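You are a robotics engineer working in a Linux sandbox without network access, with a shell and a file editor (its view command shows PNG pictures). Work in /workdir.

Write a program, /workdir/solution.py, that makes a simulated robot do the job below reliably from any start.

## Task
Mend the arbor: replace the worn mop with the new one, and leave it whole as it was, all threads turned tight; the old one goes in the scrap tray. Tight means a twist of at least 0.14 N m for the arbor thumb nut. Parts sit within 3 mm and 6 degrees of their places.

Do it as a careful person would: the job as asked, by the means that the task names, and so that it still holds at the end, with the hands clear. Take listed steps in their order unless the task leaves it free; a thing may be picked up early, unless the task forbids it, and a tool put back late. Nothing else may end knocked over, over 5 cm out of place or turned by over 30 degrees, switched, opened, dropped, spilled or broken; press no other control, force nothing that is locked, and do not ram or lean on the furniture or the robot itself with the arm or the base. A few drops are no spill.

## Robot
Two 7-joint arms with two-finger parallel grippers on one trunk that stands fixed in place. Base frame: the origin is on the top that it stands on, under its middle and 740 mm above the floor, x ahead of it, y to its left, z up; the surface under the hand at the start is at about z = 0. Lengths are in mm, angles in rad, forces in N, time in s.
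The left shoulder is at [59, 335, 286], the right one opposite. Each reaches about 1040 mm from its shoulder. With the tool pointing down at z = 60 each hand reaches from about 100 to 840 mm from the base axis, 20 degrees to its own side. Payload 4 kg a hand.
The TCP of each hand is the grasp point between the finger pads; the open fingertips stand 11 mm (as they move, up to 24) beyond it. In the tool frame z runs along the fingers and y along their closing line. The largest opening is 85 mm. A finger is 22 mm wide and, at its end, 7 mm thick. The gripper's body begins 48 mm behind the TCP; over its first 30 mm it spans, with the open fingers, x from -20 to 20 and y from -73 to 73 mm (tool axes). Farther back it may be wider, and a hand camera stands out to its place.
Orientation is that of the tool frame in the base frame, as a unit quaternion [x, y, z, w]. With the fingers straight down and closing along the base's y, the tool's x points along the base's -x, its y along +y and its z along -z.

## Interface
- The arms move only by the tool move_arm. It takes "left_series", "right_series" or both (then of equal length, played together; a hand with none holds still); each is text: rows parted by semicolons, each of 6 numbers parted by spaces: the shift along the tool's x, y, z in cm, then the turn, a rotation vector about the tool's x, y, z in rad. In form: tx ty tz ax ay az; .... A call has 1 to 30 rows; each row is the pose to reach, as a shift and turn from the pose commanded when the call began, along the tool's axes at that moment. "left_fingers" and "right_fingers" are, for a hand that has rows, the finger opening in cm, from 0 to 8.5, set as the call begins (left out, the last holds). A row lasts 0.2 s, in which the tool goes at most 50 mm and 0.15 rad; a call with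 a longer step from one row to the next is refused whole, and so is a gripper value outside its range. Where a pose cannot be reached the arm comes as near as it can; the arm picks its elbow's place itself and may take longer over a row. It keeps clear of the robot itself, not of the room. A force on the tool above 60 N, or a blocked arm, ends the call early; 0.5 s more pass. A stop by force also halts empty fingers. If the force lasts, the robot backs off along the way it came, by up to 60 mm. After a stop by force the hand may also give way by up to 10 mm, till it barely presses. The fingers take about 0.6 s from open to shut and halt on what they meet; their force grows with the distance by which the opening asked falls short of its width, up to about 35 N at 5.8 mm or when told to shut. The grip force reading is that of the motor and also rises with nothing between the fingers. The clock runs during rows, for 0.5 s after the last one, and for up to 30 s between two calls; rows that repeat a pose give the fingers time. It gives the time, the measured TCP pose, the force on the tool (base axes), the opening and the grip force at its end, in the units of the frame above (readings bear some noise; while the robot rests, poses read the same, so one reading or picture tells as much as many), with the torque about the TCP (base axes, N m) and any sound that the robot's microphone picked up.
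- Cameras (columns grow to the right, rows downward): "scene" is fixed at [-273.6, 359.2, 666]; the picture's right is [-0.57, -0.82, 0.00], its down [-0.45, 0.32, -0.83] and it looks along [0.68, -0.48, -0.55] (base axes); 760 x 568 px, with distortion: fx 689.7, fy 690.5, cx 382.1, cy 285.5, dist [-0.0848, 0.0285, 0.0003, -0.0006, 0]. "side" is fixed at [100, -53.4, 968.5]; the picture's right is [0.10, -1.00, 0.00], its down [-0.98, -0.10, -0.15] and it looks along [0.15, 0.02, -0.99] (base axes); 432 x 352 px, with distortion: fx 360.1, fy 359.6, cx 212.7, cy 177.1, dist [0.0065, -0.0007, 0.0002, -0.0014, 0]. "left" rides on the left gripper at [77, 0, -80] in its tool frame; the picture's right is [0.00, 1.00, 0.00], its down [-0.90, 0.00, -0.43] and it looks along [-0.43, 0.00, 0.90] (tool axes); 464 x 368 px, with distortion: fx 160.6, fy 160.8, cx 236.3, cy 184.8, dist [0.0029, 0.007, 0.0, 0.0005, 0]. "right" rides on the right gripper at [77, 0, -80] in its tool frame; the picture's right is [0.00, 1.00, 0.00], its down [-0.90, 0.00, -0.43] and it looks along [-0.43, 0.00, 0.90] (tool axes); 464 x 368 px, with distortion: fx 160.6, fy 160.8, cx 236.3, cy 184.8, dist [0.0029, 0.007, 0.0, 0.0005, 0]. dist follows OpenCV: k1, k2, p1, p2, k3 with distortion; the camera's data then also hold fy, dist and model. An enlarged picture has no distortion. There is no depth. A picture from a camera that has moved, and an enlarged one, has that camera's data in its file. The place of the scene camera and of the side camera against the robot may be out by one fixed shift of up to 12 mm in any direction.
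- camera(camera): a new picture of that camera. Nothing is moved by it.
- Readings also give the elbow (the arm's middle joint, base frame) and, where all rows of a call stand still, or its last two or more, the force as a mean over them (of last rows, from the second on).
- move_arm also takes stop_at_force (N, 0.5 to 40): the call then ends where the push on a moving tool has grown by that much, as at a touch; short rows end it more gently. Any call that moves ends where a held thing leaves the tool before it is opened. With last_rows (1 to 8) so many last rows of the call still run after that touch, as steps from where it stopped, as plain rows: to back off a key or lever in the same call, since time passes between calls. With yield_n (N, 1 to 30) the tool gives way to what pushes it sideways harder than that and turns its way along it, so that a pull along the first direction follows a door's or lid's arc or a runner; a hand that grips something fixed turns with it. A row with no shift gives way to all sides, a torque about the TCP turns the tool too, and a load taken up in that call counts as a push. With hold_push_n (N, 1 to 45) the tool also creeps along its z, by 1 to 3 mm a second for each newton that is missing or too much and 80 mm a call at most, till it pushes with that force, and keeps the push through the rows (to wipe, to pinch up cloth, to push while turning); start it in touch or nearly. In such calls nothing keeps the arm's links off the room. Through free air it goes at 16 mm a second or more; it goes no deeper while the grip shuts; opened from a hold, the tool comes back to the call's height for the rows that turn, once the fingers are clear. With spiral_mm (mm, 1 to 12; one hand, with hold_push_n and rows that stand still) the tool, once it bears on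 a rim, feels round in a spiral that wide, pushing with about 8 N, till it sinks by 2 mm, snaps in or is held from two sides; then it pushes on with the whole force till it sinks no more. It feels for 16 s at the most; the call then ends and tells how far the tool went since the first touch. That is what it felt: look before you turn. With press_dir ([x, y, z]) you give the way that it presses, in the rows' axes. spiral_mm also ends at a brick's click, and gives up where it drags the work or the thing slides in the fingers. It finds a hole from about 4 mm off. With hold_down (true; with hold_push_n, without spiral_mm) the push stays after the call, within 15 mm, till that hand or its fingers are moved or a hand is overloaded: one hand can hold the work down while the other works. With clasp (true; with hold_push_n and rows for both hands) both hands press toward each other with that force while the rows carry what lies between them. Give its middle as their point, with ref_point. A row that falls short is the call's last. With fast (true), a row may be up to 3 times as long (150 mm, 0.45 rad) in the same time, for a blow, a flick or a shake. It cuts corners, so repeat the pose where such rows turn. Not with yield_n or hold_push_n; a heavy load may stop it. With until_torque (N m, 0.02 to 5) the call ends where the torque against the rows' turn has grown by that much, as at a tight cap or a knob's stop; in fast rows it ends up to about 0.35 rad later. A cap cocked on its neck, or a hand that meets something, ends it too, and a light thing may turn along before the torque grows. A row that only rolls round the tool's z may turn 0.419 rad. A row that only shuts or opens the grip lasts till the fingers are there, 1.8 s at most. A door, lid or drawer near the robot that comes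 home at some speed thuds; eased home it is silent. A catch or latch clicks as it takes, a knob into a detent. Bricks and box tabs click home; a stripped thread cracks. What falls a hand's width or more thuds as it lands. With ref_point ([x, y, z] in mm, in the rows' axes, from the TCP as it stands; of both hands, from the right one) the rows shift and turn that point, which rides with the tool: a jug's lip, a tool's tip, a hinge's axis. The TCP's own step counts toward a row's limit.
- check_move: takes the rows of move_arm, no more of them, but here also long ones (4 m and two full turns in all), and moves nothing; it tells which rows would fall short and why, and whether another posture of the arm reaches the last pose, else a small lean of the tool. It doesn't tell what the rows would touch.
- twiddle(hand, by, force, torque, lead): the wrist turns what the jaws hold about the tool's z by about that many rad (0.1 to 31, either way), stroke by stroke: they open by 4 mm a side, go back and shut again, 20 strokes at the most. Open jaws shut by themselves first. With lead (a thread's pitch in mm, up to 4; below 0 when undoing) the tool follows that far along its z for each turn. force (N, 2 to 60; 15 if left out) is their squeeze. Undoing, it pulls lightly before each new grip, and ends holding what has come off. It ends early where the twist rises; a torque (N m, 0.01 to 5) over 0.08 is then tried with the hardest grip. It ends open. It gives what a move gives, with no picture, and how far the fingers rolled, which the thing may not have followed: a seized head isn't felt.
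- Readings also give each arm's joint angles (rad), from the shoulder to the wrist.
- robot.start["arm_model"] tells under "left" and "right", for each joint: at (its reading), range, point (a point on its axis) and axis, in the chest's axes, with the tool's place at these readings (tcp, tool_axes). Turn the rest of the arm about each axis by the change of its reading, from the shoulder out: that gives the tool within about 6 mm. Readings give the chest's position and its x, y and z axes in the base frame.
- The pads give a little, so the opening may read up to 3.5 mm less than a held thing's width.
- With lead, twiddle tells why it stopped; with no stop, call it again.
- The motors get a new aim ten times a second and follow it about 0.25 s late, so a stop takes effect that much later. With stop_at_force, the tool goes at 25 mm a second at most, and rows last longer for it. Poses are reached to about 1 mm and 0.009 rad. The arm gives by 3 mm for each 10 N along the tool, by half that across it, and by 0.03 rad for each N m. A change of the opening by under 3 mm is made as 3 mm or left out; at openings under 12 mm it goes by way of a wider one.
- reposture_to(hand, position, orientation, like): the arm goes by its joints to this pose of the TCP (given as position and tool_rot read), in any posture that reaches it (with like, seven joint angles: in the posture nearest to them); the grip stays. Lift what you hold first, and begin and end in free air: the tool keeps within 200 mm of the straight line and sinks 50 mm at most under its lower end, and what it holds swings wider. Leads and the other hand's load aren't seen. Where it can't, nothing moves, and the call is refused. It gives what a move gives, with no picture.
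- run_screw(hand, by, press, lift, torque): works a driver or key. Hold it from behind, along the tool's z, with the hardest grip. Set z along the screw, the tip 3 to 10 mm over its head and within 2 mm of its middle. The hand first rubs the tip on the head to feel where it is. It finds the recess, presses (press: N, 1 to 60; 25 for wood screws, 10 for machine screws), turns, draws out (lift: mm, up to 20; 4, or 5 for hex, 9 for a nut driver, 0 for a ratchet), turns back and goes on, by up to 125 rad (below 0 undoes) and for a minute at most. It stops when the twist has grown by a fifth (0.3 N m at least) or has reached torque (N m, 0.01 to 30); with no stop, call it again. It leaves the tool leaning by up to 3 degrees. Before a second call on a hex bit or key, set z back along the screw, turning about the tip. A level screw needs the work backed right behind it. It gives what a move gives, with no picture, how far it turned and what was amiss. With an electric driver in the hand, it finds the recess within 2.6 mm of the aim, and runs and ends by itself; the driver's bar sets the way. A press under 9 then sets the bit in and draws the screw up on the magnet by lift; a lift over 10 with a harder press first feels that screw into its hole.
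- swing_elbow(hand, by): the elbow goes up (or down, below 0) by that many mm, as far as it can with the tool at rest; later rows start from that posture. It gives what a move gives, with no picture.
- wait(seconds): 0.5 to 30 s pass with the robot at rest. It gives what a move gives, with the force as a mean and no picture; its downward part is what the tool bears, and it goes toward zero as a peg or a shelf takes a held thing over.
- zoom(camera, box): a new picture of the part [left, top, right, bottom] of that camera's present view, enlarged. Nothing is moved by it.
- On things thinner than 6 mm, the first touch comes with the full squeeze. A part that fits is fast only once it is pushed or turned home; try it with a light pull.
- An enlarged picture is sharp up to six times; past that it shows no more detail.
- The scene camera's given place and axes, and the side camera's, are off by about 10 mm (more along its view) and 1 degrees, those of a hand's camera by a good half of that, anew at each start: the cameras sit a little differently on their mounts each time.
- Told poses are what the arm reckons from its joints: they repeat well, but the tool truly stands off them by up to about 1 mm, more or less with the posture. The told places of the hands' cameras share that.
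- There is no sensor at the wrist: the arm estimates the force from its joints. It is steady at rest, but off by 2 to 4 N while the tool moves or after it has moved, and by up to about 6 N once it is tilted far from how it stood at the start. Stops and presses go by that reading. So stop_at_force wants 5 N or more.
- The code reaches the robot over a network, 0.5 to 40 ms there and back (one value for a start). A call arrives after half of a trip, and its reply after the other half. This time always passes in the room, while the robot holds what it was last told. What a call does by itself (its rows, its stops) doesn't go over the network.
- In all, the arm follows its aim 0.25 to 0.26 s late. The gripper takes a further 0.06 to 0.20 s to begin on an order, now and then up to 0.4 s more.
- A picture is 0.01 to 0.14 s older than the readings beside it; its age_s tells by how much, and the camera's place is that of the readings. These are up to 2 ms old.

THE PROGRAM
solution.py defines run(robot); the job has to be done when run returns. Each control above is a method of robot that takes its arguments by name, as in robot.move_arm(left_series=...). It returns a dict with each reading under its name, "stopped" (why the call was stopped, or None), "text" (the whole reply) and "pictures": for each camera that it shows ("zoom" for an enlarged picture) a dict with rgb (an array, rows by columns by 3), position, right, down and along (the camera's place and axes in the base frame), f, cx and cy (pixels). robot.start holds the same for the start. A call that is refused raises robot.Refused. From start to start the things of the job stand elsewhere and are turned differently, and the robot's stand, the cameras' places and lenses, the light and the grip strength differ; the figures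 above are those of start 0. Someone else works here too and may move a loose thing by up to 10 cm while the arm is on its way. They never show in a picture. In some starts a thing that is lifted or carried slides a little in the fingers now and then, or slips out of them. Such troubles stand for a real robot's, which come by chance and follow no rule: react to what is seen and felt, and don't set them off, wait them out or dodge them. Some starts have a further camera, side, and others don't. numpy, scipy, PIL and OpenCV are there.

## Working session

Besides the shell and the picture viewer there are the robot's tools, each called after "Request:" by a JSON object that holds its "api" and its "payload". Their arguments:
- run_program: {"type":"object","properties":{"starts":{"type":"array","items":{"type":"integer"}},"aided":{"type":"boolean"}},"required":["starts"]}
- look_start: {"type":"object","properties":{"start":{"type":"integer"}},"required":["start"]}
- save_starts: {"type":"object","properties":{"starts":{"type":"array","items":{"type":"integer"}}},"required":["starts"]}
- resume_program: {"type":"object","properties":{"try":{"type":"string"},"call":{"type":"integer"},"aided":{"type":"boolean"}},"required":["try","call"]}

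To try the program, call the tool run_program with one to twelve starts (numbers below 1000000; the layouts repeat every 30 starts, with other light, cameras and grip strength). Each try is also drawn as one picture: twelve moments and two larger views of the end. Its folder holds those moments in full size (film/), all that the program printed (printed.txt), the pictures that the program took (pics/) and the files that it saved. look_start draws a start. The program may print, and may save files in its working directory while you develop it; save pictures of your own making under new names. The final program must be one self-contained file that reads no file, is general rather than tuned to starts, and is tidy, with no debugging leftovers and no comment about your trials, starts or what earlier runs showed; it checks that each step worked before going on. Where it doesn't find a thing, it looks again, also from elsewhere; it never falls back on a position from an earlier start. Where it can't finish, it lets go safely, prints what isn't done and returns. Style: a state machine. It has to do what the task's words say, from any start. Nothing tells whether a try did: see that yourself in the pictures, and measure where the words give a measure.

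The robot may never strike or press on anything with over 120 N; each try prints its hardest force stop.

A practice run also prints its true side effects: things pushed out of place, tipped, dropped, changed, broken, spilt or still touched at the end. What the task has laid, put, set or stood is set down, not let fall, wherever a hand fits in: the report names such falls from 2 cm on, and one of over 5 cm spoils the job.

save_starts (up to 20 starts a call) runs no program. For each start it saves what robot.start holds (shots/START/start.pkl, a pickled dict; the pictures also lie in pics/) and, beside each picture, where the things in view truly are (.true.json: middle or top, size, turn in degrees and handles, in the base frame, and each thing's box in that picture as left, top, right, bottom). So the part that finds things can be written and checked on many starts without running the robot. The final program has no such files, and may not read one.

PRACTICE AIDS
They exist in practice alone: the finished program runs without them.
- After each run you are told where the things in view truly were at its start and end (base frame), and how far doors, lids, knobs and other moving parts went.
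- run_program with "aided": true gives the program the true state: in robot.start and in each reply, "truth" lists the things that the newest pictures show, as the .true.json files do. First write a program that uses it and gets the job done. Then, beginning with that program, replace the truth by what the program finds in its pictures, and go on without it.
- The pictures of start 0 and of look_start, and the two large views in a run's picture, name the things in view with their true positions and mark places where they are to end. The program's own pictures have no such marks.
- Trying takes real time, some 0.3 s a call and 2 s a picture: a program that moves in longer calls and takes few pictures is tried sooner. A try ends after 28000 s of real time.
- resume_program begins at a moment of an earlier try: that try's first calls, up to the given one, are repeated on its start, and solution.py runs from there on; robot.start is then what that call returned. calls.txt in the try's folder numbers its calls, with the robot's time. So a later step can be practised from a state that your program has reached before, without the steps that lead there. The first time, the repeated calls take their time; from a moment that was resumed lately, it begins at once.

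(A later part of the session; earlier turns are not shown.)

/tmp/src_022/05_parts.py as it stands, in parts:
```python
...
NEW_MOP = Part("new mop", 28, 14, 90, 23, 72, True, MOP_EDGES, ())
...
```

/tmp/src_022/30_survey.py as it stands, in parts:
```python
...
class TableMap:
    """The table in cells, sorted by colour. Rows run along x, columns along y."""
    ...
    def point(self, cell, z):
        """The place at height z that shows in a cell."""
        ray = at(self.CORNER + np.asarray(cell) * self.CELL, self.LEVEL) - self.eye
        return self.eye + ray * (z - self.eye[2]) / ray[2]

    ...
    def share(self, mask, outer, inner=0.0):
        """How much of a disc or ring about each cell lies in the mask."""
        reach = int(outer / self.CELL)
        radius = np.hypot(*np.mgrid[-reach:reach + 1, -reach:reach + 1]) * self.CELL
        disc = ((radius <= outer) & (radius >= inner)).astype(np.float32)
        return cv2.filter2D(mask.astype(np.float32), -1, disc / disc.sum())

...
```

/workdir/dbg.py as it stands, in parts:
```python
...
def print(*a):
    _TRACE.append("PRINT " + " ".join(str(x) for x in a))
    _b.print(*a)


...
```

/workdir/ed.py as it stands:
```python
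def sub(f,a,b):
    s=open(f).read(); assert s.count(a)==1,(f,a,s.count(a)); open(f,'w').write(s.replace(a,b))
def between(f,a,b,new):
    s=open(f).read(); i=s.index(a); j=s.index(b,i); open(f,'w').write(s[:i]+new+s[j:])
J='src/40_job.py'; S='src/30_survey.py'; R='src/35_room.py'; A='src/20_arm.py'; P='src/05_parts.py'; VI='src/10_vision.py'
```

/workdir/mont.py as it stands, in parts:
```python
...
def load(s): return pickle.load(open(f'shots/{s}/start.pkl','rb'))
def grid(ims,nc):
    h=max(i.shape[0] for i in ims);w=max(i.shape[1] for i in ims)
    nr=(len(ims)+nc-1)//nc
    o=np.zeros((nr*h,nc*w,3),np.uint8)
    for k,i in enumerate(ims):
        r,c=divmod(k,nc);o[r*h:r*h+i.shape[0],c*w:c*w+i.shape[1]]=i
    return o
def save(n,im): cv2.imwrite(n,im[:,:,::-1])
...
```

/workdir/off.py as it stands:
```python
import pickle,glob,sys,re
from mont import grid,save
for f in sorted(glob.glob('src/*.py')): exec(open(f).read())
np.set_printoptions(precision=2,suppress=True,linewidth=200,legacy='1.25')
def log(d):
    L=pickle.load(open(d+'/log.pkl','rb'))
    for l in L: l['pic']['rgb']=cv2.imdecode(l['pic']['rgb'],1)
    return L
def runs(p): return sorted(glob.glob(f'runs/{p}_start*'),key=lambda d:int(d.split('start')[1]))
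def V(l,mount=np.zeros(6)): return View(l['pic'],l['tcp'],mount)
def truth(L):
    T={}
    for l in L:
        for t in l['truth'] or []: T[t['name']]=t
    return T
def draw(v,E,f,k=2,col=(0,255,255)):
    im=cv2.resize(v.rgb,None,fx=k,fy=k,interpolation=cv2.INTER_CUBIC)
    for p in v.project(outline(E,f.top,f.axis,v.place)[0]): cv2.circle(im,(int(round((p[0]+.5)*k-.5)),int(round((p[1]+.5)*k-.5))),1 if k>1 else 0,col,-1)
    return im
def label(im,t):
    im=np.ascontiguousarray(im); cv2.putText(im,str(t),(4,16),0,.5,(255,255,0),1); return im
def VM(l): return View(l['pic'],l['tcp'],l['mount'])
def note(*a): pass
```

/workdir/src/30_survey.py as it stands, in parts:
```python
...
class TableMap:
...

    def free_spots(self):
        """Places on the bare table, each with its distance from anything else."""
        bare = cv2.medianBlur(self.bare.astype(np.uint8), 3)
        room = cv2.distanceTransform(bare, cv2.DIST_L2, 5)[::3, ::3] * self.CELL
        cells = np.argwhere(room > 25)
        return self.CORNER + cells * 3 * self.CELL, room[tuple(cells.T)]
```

View /workdir/pics/log.png

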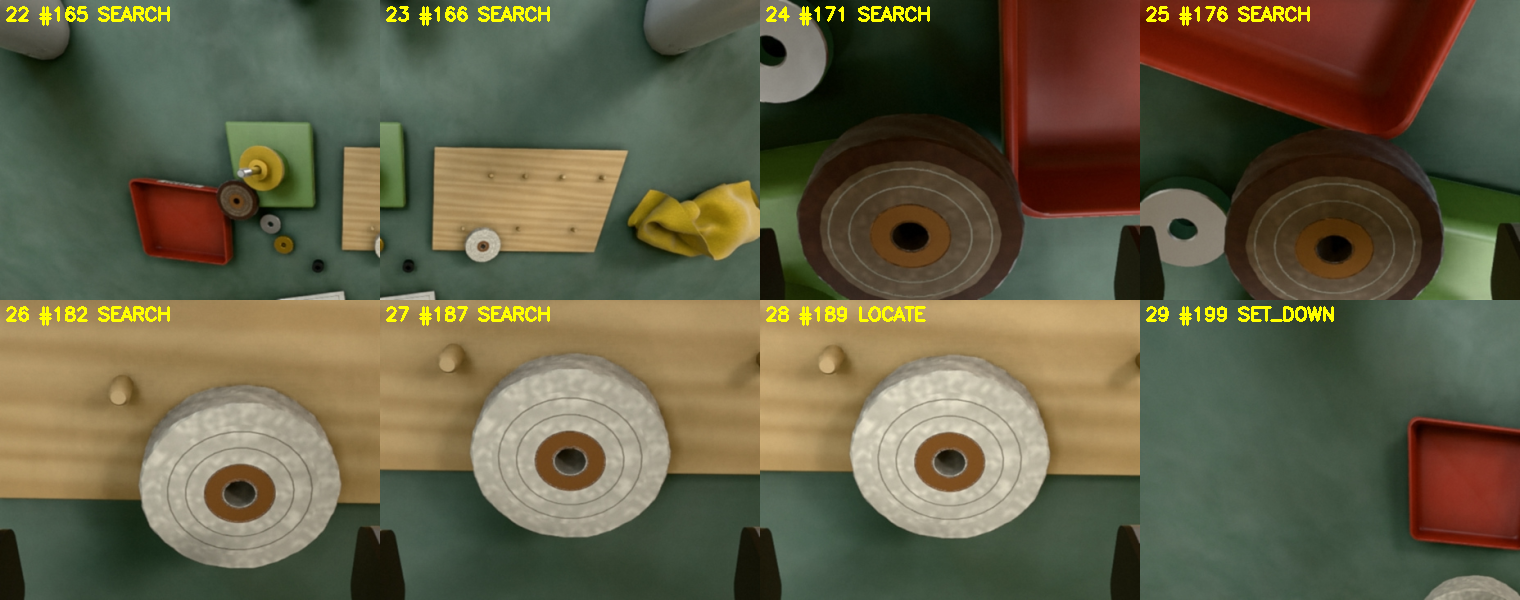

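```bash
cd /workdir; grep -B4 "MOVED arbor leaflet" runs/027_start13/trace.txt | cut -c1-200 | head -24; grep "NOTE blot" runs/027_start13/trace.txt | sed -n '3,14p'; python - <<'E'
import json,numpy as np,glob
for s in range(30):
    T={}
    for f in glob.glob(f'shots/{s}/pics/*.true.json'):
        for t in json.load(open(f))['things']: T[t['name']]=t
    t=T['arbor leaflet']; c=np.array(t['centre'][:2]); a=np.radians(t['yaw']); u=np.array([np.cos(a),np.sin(a)]); v=np.array([-u[1],u[0]])
    if v[0]<0: v=-v
    print(s,(c-v*96.5+u*210).round(),(c-v*96.5-u*210).round(),end=' | ')
E
```

```text
    NOTE fits new mop 1 [(0.1, 0, 0.08)]
    NOTE sight new mop [474.07  10.08  11.  ] None
  #222 t398.2 move  [474.4, 10.6, 200.5] yaw -0.0 lean 0.2 F [-1.3, 1.0, -0.9] Mz -0.04 gap 72.5 0.0 j7 2.229 E [298, -227, 617] j3 -0.463   
  #223 t399.7 move {'right_fingers': 7.2} [474.4, 10.5, 200.0] yaw -30.3 lean 0.3 F [-0.9, 1.1, -0.5] Mz 0.1 gap 72.5 0.2 j7 1.763 E [286, -214, 621] j3 -0.339   
MOVED arbor leaflet [575.0, -155.0, 133.0] -82.0 -> [586.0, -156.0, 133.0] -84.0
--
    NOTE blot [ 517.14 -337.08   18.  ] 221.90
  #241 t432.9 move  [491.4, 24.8, 200.1] yaw -30.1 lean 0.2 F [-1.2, 0.3, -1.1] Mz -0.06 gap 72.5 0.0 j7 1.782 E [295, -200, 609] j3 -0.307   
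  #242 t437.2 move {'right_fingers': 7.2} [504.9, -160.7, 200.5] yaw -174.0 lean 0.3 F [-1.4, 0.3, -0.3] Mz 0.03 gap 72.5 0.1 j7 -0.105 E [234, -227, 655] j3 0.312   
  #243 t441.6 move {'right_fingers': 7.2} [516.4, -337.0, 200.0] yaw 49.5 lean 0.1 F [-1.4, 0.5, -1.0] Mz 0.08 gap 72.5 0.0 j7 -1.785 E [259, -208, 636] j3 0.946   
MOVED arbor leaflet [587.0, -156.0, 133.0] -84.0 -> [592.0, -154.0, 133.0] -83.0
--
    NOTE fits new mop 1 [(0.1, 0, 0.07)]
    NOTE sight new mop [493.68  13.97  11.  ] None
  #267 t487.6 move  [493.7, 14.4, 199.3] yaw -0.1 lean 0.1 F [-1.8, 0.8, -0.3] Mz 0.08 gap 72.5 0.1 j7 2.389 E [283, -192, 615] j3 -0.173   
  #268 t490.1 move {'right_fingers': 7.2} [494.0, 13.9, 199.7] yaw -31.2 lean 0.2 F [-1.1, 0.0, -1.7] Mz 0.01 gap 72.5 0.0 j7 1.902 E [272, -179, 617] j3 -0.054   
MOVED arbor leaflet [593.0, -154.0, 133.0] -83.0 -> [603.0, -155.0, 133.0] -85.0
--
    NOTE fits new mop 1 [(0.1, 0, 0.07)]
    NOTE sight new mop [511.29  19.86  11.  ] None
  #299 t540.1 move  [511.7, 19.9, 200.2] yaw 0.1 lean 0.1 F [-1.2, 0.7, -0.4] Mz 0.12 gap 72.5 0.1 j7 2.398 E [296, -189, 604] j3 -0.192   
  #300 t541.9 move {'right_fingers': 7.2} [511.8, 19.9, 200.2] yaw -31.7 lean 0.1 F [-0.9, -1.1, -0.6] Mz 0.15 gap 72.5 0.1 j7 1.913 E [283, -173, 606] j3 -0.044   
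MOVED arbor leaflet [604.0, -154.0, 133.0] -86.0 -> [613.0, -156.0, 133.0] -88.0
    NOTE blot [347.13 102.49  18.  ] 98.70
    NOTE blot [ 315.82 -202.74   18.  ] -17.48
    NOTE blot [ 315.6  -201.22   18.  ] -18.19
    NOTE blot [474.07  10.08  18.  ] 59.67
    NOTE blot [ 315.62 -202.08   18.  ] -17.82
    NOTE blot [491.71  24.88  18.  ] 80.49
    NOTE blot [ 517.14 -337.08   18.  ] 221.90
    NOTE blot [ 315.84 -202.72   18.  ] -17.52
    NOTE blot [ 315.63 -201.25   18.  ] -18.21
    NOTE blot [493.68  13.97  18.  ] 79.66
    NOTE blot [ 315.59 -202.09   18.  ] -17.79
    NOTE blot [511.25  26.84  18.  ] 99.78
0 [ 523. -148.] [464. 268.] | 1 [ 428. -216.] [472. 202.] | 2 [ 516. -257.] [487. 162.] | 3 [ 444. -162.] [429. 258.] | 4 [ 398. -125.] [478. 288.] | 5 [ 512. -152.] [519. 268.] | 6 [ 476. -298.] [476. 122.] | 7 [423. -70.] [467. 348.] | 8 [ 494. -222.] [523. 197.] | 9 [ 479. -252.] [406. 162.] | 10 [ 468. -235.] [483. 185.] | 11 [ 399. -325.] [443.  93.] | 12 [ 380. -332.] [481.  75.] | 13 [ 509. -376.] [450.  40.] | 14 [ 460. -186.] [460. 234.] | 15 [ 483. -247.] [512. 172.] | 16 [ 460. -128.] [467. 292.] | 17 [ 517. -142.] [473. 276.] | 18 [ 523. -175.] [464. 241.] | 19 [ 510. -184.] [481. 235.] | 20 [ 525. -206.] [424. 201.] | 21 [ 526. -135.] [526. 285.] | 22 [ 526. -214.] [511. 206.] | 23 [ 520. -177.] [498. 243.] | 24 [ 478. -143.] [471. 277.] | 25 [ 504. -100.] [504. 320.] | 26 [ 478. -199.] [478. 221.] | 27 [ 504. -279.] [504. 141.] | 28 [ 488. -259.] [473. 161.] | 29 [ 510. -248.] [503. 172.] | 
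```

```bash
cd /workdir; python - <<'E'
from ed import *
sub(S,'''    def free_spots(self):''','''    def leaflet_foot(self):
        """Points along the foot of the white leaflet that stands at the back."""
        white = (self.share(self.coloured_like[NEW_MOP] & self.seen, 8) > 0.4).astype(np.uint8)
        count, labels, stats, _ = cv2.connectedComponentsWithStats(white)
        wide = [label for label in range(1, count) if stats[label, cv2.CC_STAT_WIDTH] * self.CELL > 90]
        sheet = np.isin(labels, wide)[:, ::10]
        sheet[:int((330 - self.CORNER[0]) / self.CELL)] = False
        return [self.point((rows.argmax(), 10 * i), 0.0) for i, rows in enumerate(sheet.T) if rows.any()]

    def free_spots(self):''')
E
cat > t18.py <<'E'
from off import *
ims=[]
for d in runs('022')+runs('023')+runs('027'):
    L=log(d); T=truth(L[:14])
    ks=[k for k,x in enumerate(L) if x['box']==[0,0,260,210] and abs(x['tcp'][0]-300)<3 and x['tcp'][2]>290]
    k=ks[1]; vs=[VM(L[k]),VM(L[k+1])]; m=TableMap(vs)
    P=np.array(m.leaflet_foot())
    t=T.get('arbor leaflet') or truth(L)['arbor leaflet']; c=np.array(t['centre'][:2]); a=np.radians(t['yaw']); u=np.array([np.cos(a),np.sin(a)]); v=np.array([-u[1],u[0]]); v*=np.sign(v[0])
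    f=c-v*96.5
    print(d[5:],'true foot x',(f+u*210).round(),(f-u*210).round(),'n',len(P), len(P) and (((P[:,:2]-f)@v).round()[[0,len(P)//4,len(P)//2,-1]],((P[:,:2]-f)@v).min().round(),P[[0,-1],1].round()))
    im=np.clip(np.exp(m.colour[...,2:3])*90*np.stack([np.exp(m.colour[...,0]),np.ones(m.SHAPE),np.exp(m.colour[...,1])],-1),0,255).astype(np.uint8)*m.seen[...,None]
    im=np.ascontiguousarray(im.astype(np.uint8))
    for p in P:
        q=((p[:2]-m.CORNER)/2).astype(int); cv2.circle(im,(int(q[1]),int(q[0])),2,(255,0,255),-1)
    ims.append(label(im[60:240,60:500],d[5:]))
save('pics/log.png',grid(ims,4))
E
python t18.py
```

```text
022_start1 true foot x [ 428. -216.] [472. 202.] n 5 (array([9., 7., 5., 5.]), 5.0, array([ 40., 122.]))
022_start3 true foot x [ 444. -162.] [429. 258.] n 22 (array([ 8.,  6.,  4., 15.]), 2.0, array([-165.,  266.]))
022_start9 true foot x [ 479. -252.] [406. 162.] n 20 (array([ 7.,  5.,  4., 55.]), 4.0, array([-206.,  184.]))
022_start11 true foot x [ 399. -325.] [443.  93.] n 24 (array([68.,  2.,  1.,  4.]), -0.0, array([-391.,   81.]))
022_start17 true foot x [ 517. -142.] [473. 276.] n 0 0
022_start24 true foot x [ 478. -143.] [471. 277.] n 19 (array([1., 3., 2., 6.]), 1.0, array([-103.,  266.]))
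023_start5 true foot x [ 512. -152.] [519. 268.] n 0 0
023_start12 true foot x [ 380. -332.] [481.  75.] n 25 (array([106.,   1.,   1.,   1.]), 1.0, array([-432.,   61.]))
023_start18 true foot x [ 523. -175.] [464. 241.] n 0 0
023_start21 true foot x [ 526. -135.] [526. 285.] n 0 0
023_start26 true foot x [ 478. -199.] [478. 221.] n 0 0
023_start29 true foot x [ 510. -248.] [503. 172.] n 0 0
023_start31 true foot x [ 428. -216.] [472. 202.] n 22 (array([46.,  2.,  2.,  3.]), 1.0, array([-247.,  184.]))
023_start47 true foot x [ 517. -142.] [473. 276.] n 0 0
027_start2 true foot x [ 516. -257.] [487. 162.] n 0 0
027_start6 true foot x [ 476. -298.] [476. 122.] n 0 0
027_start7 true foot x [423. -70.] [467. 348.] n 22 (array([36.,  3.,  2.,  1.]), 1.0, array([-83., 348.]))
027_start8 true foot x [ 494. -222.] [523. 197.] n 0 0
027_start10 true foot x [ 468. -235.] [483. 185.] n 9 (array([2., 3., 1., 2.]), 1.0, array([-227.,  -62.]))
027_start13 true foot x [ 509. -376.] [450.  40.] n 5 (array([ 3.,  4.,  2., 12.]), 2.0, array([-42.,  40.]))
```

View /workdir/pics/log.png

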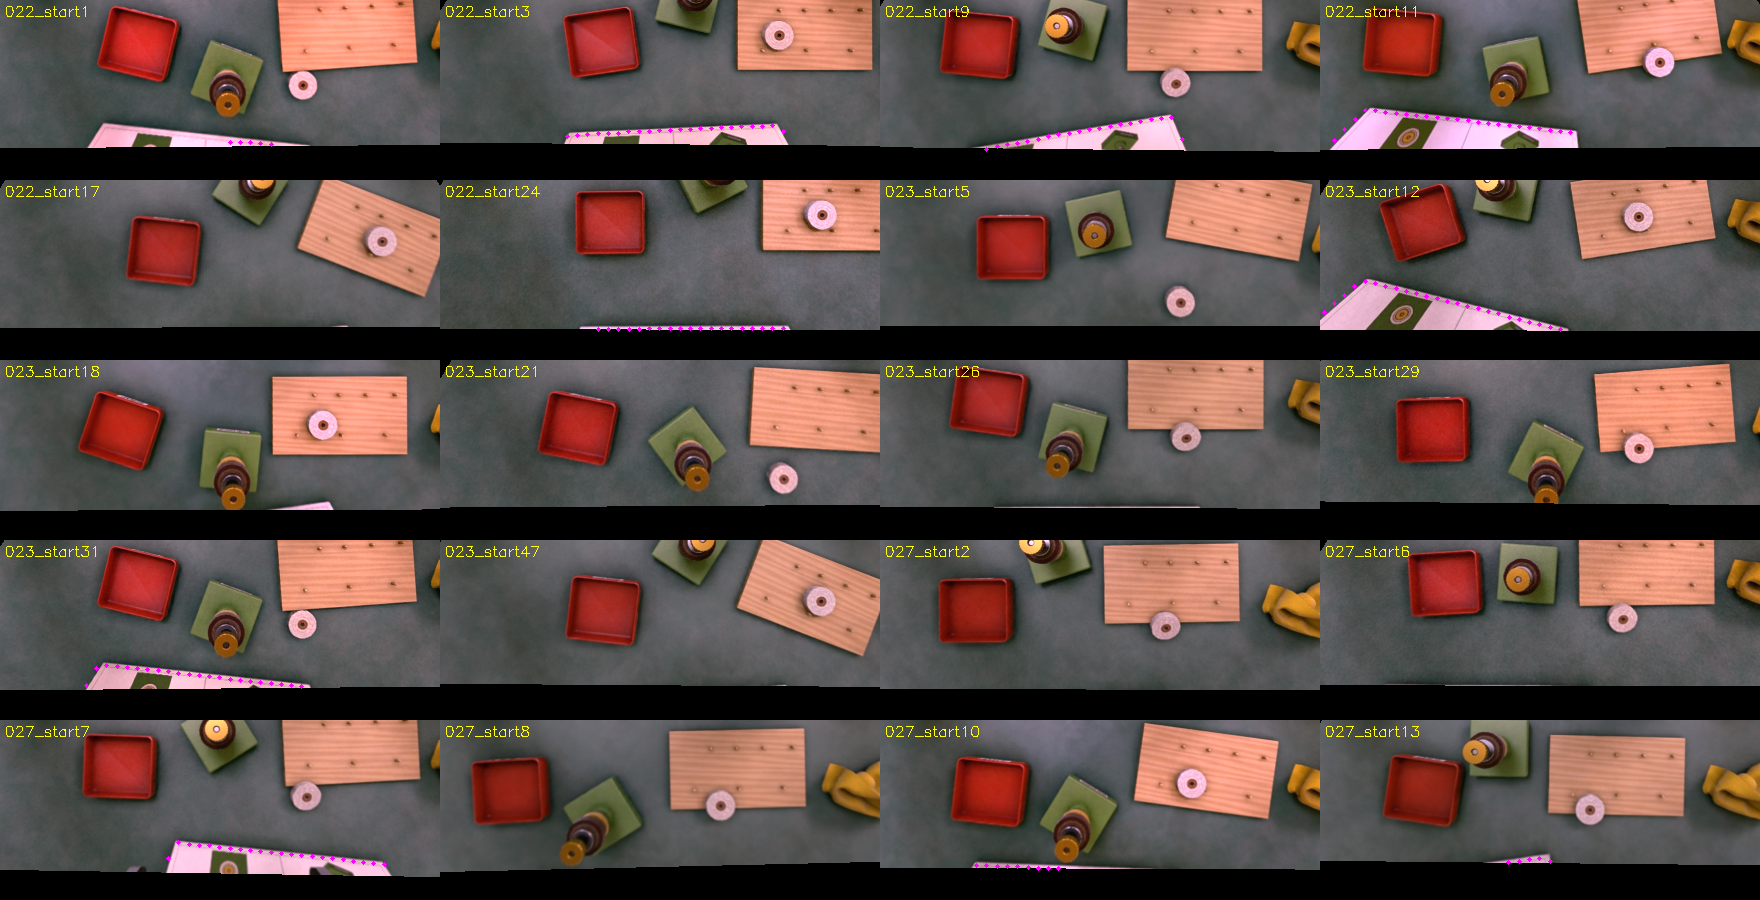

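```bash
cd /workdir; ls; wc -l src/*.py; cat build.py
```

```text
build.py
chk.py
dbg.py
ds.py
e1.py
e2.py
e3.py
e4.py
ed.py
explib.py
gather.py
hook_drop.py
hook_flip.py
mont.py
mounts.pkl
off.py
pics
rs.py
runs
shots
showlog.py
sl.py
solution.py
src
start0
summ.py
t1.py
t10.py
t11.py
t12.py
t13.py
t14.py
t15.py
t16.py
t17.py
t18.py
t2.py
t3.py
t4.py
t5.py
t6.py
t7.py
t8.py
t9.py
tr.py
   16 src/00_head.py
   40 src/05_parts.py
  289 src/10_vision.py
  180 src/20_arm.py
  101 src/30_survey.py
   81 src/35_room.py
  609 src/40_job.py
 1316 total
"""python build.py [final | RUNDIR CALL [hookfile]]"""
import sys,glob,re,pickle,base64
src=''.join(open(f).read() for f in sorted(glob.glob('src/*.py')))
a=sys.argv[1:]
if a[:1]==['final']:
    src=''.join(l for l in src.splitlines(True) if not re.match(r'\s*note\(',l) and not l.rstrip().endswith('# note'))
else:
    src+=open('dbg.py').read()
    if len(a)>=2:
        S=pickle.load(open(f'runs/{a[0]}/snaps.pkl','rb')); n=int(a[1])
        src+=f'\n_RESUME = ({n}, {base64.b64encode(S[n])!r})\n'
    if len(a) in(1,3): src+=open(a[-1]).read()
open('solution.py','w').write(src); compile(src,'solution.py','exec'); print(len(src.splitlines()),'lines')
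```

```bash
cd /workdir; cat src/00_head.py src/05_parts.py src/10_vision.py
```

```text
"""Replace the worn mop of a polishing arbor.

The right arm unscrews the thumb nut, sets nut, collar and flange aside, lays the worn mop in
the scrap tray, builds the stack up again on the new mop and turns the nut tight. Everything
is found with that arm's hand camera, which is first calibrated on the nut.
"""
import math
from collections import Counter, namedtuple
from enum import Enum, auto

import cv2
import numpy as np
from scipy.optimize import least_squares
from scipy.spatial.transform import Rotation


# ---------------------------------------------------------------- the parts (mm)

# seat: height of its underside on the arbor; grip: the TCP's height over its underside;
# opening: of the fingers around it; warm: whether it is brown or yellow round its hole;
# edges: what the camera sees of its top (see `outline`); wall: and more of it from aslant
Part = namedtuple("Part", "name radius height seat grip opening warm edges wall")


def wall(radius, top, bottom):
    return ("sides", radius, (top, bottom)), ("near", radius, bottom)


MOP_EDGES = (("ring", 4.4, 0), ("ring", 9.95, 0), ("ring", 14.7, 0), ("ring", 19.7, 0), ("far", 27.05, 0))
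NUT = Part("thumb nut", 15, 14, 129, 26, 44, True,
           (("ring", 14.9, 0.1), ("near", 14.15, 0), ("ring", 4.35, 0), ("near", 14.9, 8.8)),
           wall(14.9, 0.5, 8.8)[:1])
NUT_UNDERSIDE = (("ring", 4.35, 0.4), ("near", 7.7, 0.6), ("ring", 14.9, 4.3), *wall(14.9, 4.7, 13))
COLLAR = Part("collar", 10, 16, 112, 28, 38, False,
              (("ring", 10, 0.6), ("near", 9.4, 0), ("ring", 4.9, 0), ("far", 4.4, 0.6), ("near", 10, 15.3)),
              wall(10, 0.6, 15.3)[:1])
FLANGE = Part("flange", 16, 8, 104, 26, 48, False,
              (("ring", 15.9, 0.6), ("near", 15.3, 0), ("ring", 4.9, 0), ("far", 4.45, 0.6)), wall(15.9, 0.6, 7.4))
WORN_MOP = Part("worn mop", 28, 14, 90, 22, 72, True, MOP_EDGES, ())
NEW_MOP = Part("new mop", 28, 14, 90, 23, 72, True, MOP_EDGES, ())
FELT_WHEEL = Part("felt wheel", 25, 12, 66, 0, 0, True, (("ring", 25, 0.4), ("near", 10, 0), ("ring", 10, -11.5)), ())

OLD_STACK = (FELT_WHEEL, WORN_MOP, FLANGE, COLLAR, NUT)
NEW_STACK = (FELT_WHEEL, NEW_MOP, FLANGE, COLLAR, NUT)

SPINDLE_TIP = 140.0
SPINDLE_EDGES = (("ring", 2.95, 0), ("sides", 4, (1.5, 10)))
PITCH = 1.25
THREAD_LENGTH = 7.5                                 # from the nut's first catch to its seat
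BASE_HEIGHT = 30.0
PEG_TOP, PEG_EDGES = 19.0, (("ring", 2.7, 0), ("sides", 3, (1, 7)))
TRAY_RIM, TRAY_FLOOR = 28.0, 4.0
LEVELS = (0.0, 10.0, BASE_HEIGHT)                   # the table, the peg board and the arbor's base
TIGHT = 0.14                                        # N m


# ---------------------------------------------------------------- geometry

UP = np.array([0.0, 0.0, 1.0])
CAMERA_PLACE = np.array([77.0, 0.0, -80.0])         # nominal, in the tool frame
CAMERA_AXES = np.array([[0.0, 1.0, 0.0],            # right, down, along
                        [-0.9027, 0.0, -0.4303],
                        [-0.4303, 0.0, 0.9027]])


def unit(v):
    return np.asarray(v, float) / np.linalg.norm(v)


def rotation(vector):
    return Rotation.from_rotvec(vector).as_matrix()


def lean(axis):
    """The angle of an axis against the vertical, in degrees."""
    return math.degrees(math.acos(np.clip(axis[2], -1, 1)))


def tool_axes(yaw, normal=UP):
    """The tool pointing against `normal`; at yaw 0 its camera is on the robot's side."""
    upright = rotation(UP * yaw) @ np.diag([-1.0, 1.0, -1.0])
    hinge = np.cross(UP, normal)
    sine = np.linalg.norm(hinge)
    if sine < 1e-6:
        return upright
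    return rotation(hinge / sine * math.atan2(sine, normal[2])) @ upright


def at(xy, z):
    return np.array([xy[0], xy[1], z], float)


class View:
    """An undistorted hand-camera picture and the tool pose that it was taken from."""

    def __init__(self, picture, tcp, mount):
        told = np.array([picture["right"], picture["down"], picture["along"]])
        self.rgb = picture["rgb"]
        self.focal = picture["f"]
        self.principal = np.array([picture["cx"], picture["cy"]])
        self.tcp = np.array(tcp, float)
        self.tool = Rotation.from_matrix(told.T @ CAMERA_AXES).as_matrix()
        self.set_mount(mount)

    def set_mount(self, mount):
        self.place, self.axes = camera_pose(self.tcp, self.tool, mount)

    def project(self, points):
        local = (np.asarray(points) - self.place) @ self.axes.T
        return self.principal + self.focal * local[..., :2] / np.maximum(local[..., 2:], 1.0)

    def scale(self, point):
        """Pixels per mm at a point."""
        return self.focal / ((point - self.place) @ self.axes[2])

    def shifted(self, point, level, normal=UP):
        """A seen point, moved along its line of sight until its height along `normal` is `level`."""
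        ray = point - self.place
        return self.place + ray * (level - self.place @ normal) / (ray @ normal)

    def top_view(self, corner, shape, z, cell):
        """The picture laid on the level plane z: rows run along x, columns along y."""
        i, j = np.mgrid[:shape[0], :shape[1]]
        plane = np.stack([corner[0] + i * cell, corner[1] + j * cell, np.full(i.shape, z)], -1)
        pixels = self.project(plane).astype(np.float32)
        image = self.rgb.astype(np.float32)
        shrink = cell * self.scale(plane[shape[0] // 2, shape[1] // 2])
        if shrink > 1.3:
            image = cv2.GaussianBlur(image, (0, 0), min(3.0, 0.4 * shrink))
        top = cv2.remap(image, pixels, None, cv2.INTER_LINEAR, borderMode=cv2.BORDER_REPLICATE)
        return top, self.shows(pixels)

    def shows(self, pixels):
        return np.all((pixels >= 1) & (pixels <= np.array(self.rgb.shape[1::-1]) - 2), -1)


def camera_pose(tcp, tool, mount):
    """Place and axes of the hand camera; `mount` is its shift and turn off the nominal."""
    return tcp + tool @ (CAMERA_PLACE + mount[:3]), CAMERA_AXES @ rotation(mount[3:]).T @ tool.T


# ---------------------------------------------------------------- finding round parts by their edges

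Fit = namedtuple("Fit", "top axis score")
GOOD_FIT = 0.5
SEEN_HIGH = 0.8                                     # blurred edges make a part look this much nearer


def outline(edges, top, axis, eye):
    """Points and tangents of the edges of a round part, as seen from `eye`.

    An edge is (kind, radius, depth under the top face): a whole "ring", the "near" or
    "far" half of one, or the two "sides" of the wall between two depths.
    """
    towards = eye - top
    front = unit(towards - axis * (towards @ axis) + 1e-6)
    side = np.cross(axis, front)
    points, tangents = [], []
    for kind, radius, depth in edges:
        if kind == "sides":
            depths = np.arange(depth[0], depth[1], 0.7)[:, None]
            for sign in (-1, 1):
                points.append(top + sign * radius * side - depths * axis)
                tangents.append(np.tile(axis, (len(depths), 1)))
            continue
        start, span = {"ring": (0, 360), "near": (-75, 150), "far": (100, 160)}[kind]
        count = int(np.clip(radius * 8, 48, 120) * span / 360)
        angle = np.radians(start + span * (np.arange(count) + 0.5) / count)[:, None]
        points.append(top - depth * axis + radius * (np.cos(angle) * front + np.sin(angle) * side))
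        tangents.append(np.cos(angle) * side - np.sin(angle) * front)
    return np.vstack(points), np.vstack(tangents)


def edge_field(image, blur):
    """Edge strength (0 to 1) times the doubled edge direction, as a complex number a pixel."""
    tone = cv2.GaussianBlur(np.log(image.astype(np.float32) + 12), (0, 0), blur)
    across = cv2.Sobel(tone, cv2.CV_32F, 1, 0) / 8
    down = cv2.Sobel(tone, cv2.CV_32F, 0, 1) / 8
    field = np.sum((across + 1j * down) ** 2, -1)
    size = np.abs(field)
    floor = max(0.04 / blur, 2.5 * math.sqrt(np.percentile(size, 35)))
    return field / (size + 1e-9) * (size / (size + floor ** 2))


def search_level(view, edges, around, reach, count=1, axis=UP):
    """The likeliest places of a part with a given axis whose top lies level with `around`."""
    radius = max(edge[1] for edge in edges)
    cell = max(0.3, 1.0 / view.scale(around), reach / 250)
    points, tangents = outline(edges, around, axis, view.place)

    def on_plane(p):
        rays = p - view.place
        return (view.place + rays * (around[2] - view.place[2]) / rays[:, 2:] - around)[:, :2] / cell

    spots = on_plane(points)
    along = on_plane(points + 0.1 * tangents) - spots
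    normal = (along[:, 0] - 1j * along[:, 1]) / (np.hypot(*along.T) + 1e-9)
    half = int(np.abs(spots).max()) + 2
    kernel = np.zeros((2 * half + 1,) * 2, complex)
    np.add.at(kernel, tuple((np.round(spots).astype(int) + half).T), normal ** 2 / len(spots))

    size = int(reach / cell) + half
    corner = around[:2] - size * cell
    top, seen = view.top_view(corner, (2 * size + 1,) * 2, around[2], cell)
    field = edge_field(top, 1.0) * seen
    score = sum(cv2.filter2D(f.astype(np.float32), -1, k.astype(np.float32))
                for f, k in ((field.real, kernel.real), (field.imag, kernel.imag)))
    score = cv2.GaussianBlur(score, (0, 0), max(0.6, 0.025 * radius / cell))[half:-half, half:-half]
    found = []
    for _ in range(count):
        i, j = np.unravel_index(score.argmax(), score.shape)
        found.append(Fit(at(corner + (np.array([i, j]) + half) * cell, around[2]), axis, float(score[i, j])))
        cv2.circle(score, (int(j), int(i)), int(max(3.0, 0.3 * radius) / cell), -1.0, -1)
    return found


def refine(view, edges, top, axis, freedom, slack=1.0, visible=None):
    """Pull the part's outline onto the picture's edges.

    `freedom` holds how far (mm) the top may go along the base's x, y and z, and how far (rad)
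    the axis may lean; `slack` is how far (mm) the outline may be off to begin with.
    """
    if not hasattr(view, "field"):
        view.field = edge_field(view.rgb, 1.0)
    top, axis = np.array(top, float), unit(axis)
    stiffness = 1.0 / np.maximum(np.array([*freedom, freedom[3]]), 1e-5) ** 2
    moved = np.zeros(5)
    score = 0.0
    for spread in np.r_[np.geomspace(max(1.0, slack * view.scale(top)), 0.9, 9), 0.9, 0.9]:
        points, tangents = outline(edges, top, axis, view.place)
        pixels = view.project(points)
        keep = view.shows(pixels) & (visible(points) if visible else True)
        if keep.sum() < 0.4 * len(points):
            return Fit(top, axis, 0.0)
        points, tangents, pixels = points[keep], tangents[keep], pixels[keep]
        along = view.project(points + 0.05 * tangents) - pixels
        normal = along[:, ::-1] * [1, -1] / (np.hypot(*along.T)[:, None] + 1e-9)

        offsets = np.linspace(-2.5, 2.5, 21) * spread
        probes = (pixels[:, None] + offsets[None, :, None] * normal[:, None]).astype(np.float32)
        found = (cv2.remap(view.field.real, probes, None, cv2.INTER_LINEAR)
                 + 1j * cv2.remap(view.field.imag, probes, None, cv2.INTER_LINEAR))
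        match = np.maximum(0, (found * (normal[:, :1] - 1j * normal[:, 1:]) ** 2).real)
        score = float(match[:, 10].mean())
        pull = match ** 2 * np.exp(-0.5 * (offsets / spread) ** 2)
        weight = pull.max(1)
        error = (pull @ offsets) / (pull.sum(1) + 1e-6)

        hinges = [unit(np.cross(axis, [0.3, 1, 0.1]))]
        hinges.append(np.cross(axis, hinges[0]))
        motions = [np.broadcast_to(e, points.shape) for e in np.eye(3)]
        motions += [np.cross(hinge, points - top) for hinge in hinges]
        slope = np.stack([((view.project(points + 0.01 * m) - pixels) * normal).sum(1) / 0.01
                          for m in motions], 1)
        weighted = slope.T * weight / (10 * spread ** 2)
        step = np.linalg.solve(weighted @ slope + np.diag(stiffness),
                               weighted @ (1.6 * error) - stiffness * moved)
        moved += step
        top = top + step[:3]
        axis = rotation(step[3] * hinges[0] + step[4] * hinges[1]) @ axis
    return Fit(top, axis, score)


def best(fits):
    return max(fits, key=lambda fit: fit.score)


def fit_upright(view, edges, around):
    """An upright part whose top is close to `around`."""
    guess = search_level(view, edges, around, 14)[0]
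    level = refine(view, edges, guess.top, UP, (8, 8, 0, 0))
    return best(refine(view, edges, top, UP, (8, 8, 10, 0), slack) for top, slack in ((level.top, 0.4), (guess.top, 1.2)))


def resting_height(part, axis):
    """Of a part's middle over what it rests on."""
    return part.height / 2 * abs(axis[2]) + part.radius * np.linalg.norm(axis[:2])


def fit_aslant(view, part, edges, middle, ground):
    """A part that lies anyhow about `middle`, on the level `ground` if any; the fit is of the face that shows."""
    guesses = []
    for tilt, count in ((0.3, 6), (0.65, 10), (1.1, 14), (1.57, 30)):
        for axis in (rotation(UP * math.tau * i / count) @ rotation([0, tilt, 0]) @ UP for i in range(count)):
            if axis @ unit(view.place - middle) > 0.15:
                centre = middle if ground is None else view.shifted(middle, ground + resting_height(part, axis))
                guesses.append(search_level(view, edges, centre + axis * part.height / 2, 14, axis=axis)[0])
    guesses.sort(key=lambda fit: -fit.score)
    return best(refine(view, edges, guess.top, guess.axis, (8, 8, 10, 0.3), slack=1.2) for guess in guesses[:6])


def warmth(view, fit):
    """How much redder than blue a part's face is, round its hole."""
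    pixels = view.project(outline([("ring", 6.5, 0)], fit.top, fit.axis, view.place)[0])
    pixels = np.clip(pixels, 0, np.array(view.rgb.shape[1::-1]) - 1).astype(int)
    red, _, blue = np.median(view.rgb[pixels[:, 1], pixels[:, 0]], 0) + 8
    return math.log(red / blue)


def fit_part(view, part, middle, anyhow, ground=None):
    """A part close to `middle`, or None. Unless it may lie `anyhow`, it is taken to be upright."""
    faces = [(part.edges, part.wall, 1)] + [(NUT_UNDERSIDE, (), -1)] * (anyhow and part is NUT)
    found = []
    for edges, more, sign in faces:
        fits = [fit_upright(view, edges, middle + UP * part.height / 2)]
        if anyhow:
            aslant = fit_aslant(view, part, edges + more, middle, ground)
            if lean(aslant.axis) > 6 and aslant.axis @ unit(view.place - middle) > 0.2:
                fits.append(aslant._replace(score=aslant.score - 0.04))
        note("fits", part.name, sign, [(round(f.score, 2), round(lean(f.axis)), round(warmth(view, f), 2)) for f in fits])
        found += [fit if sign > 0 else turned_over(part, fit) for fit in fits
                  if fit.score > GOOD_FIT and (warmth(view, fit) > 0.5) == part.warm]
    return best(found) if found else None


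def turned_over(part, fit):
    return Fit(fit.top - part.height * fit.axis, -fit.axis, fit.score)


def middle_of(part, fit):
    return fit.top - fit.axis * part.height / 2


def solve_mount(sightings, height):
    """The camera's mount and the place of one fixed point, from views of that point.

    A sighting is (view, the point in that camera's axes). Returns the mount, the point and
    the miss of each sighting in mm.
    """
    def misses(x):
        out = []
        for view, seen in sightings:
            place, axes = camera_pose(view.tcp, view.tool, x[:6])
            miss = axes @ (at(x[6:], height) - place) - seen
            ray = unit(seen)
            out.append(miss - 0.9 * ray * (miss @ ray))
        return np.array(out)

    def residuals(x):
        return np.r_[misses(x).ravel() / 0.25, x[:3] / 12, x[3:6] / 0.02]

    view, seen = sightings[0]
    first = np.r_[np.zeros(6), (view.place + view.axes.T @ seen)[:2]]
    x = least_squares(residuals, first, loss="soft_l1", x_scale=[1, 1, 1, 0.01, 0.01, 0.01, 1, 1]).x
    return x[:6], at(x[6:], height), np.linalg.norm(misses(x), axis=1)
```

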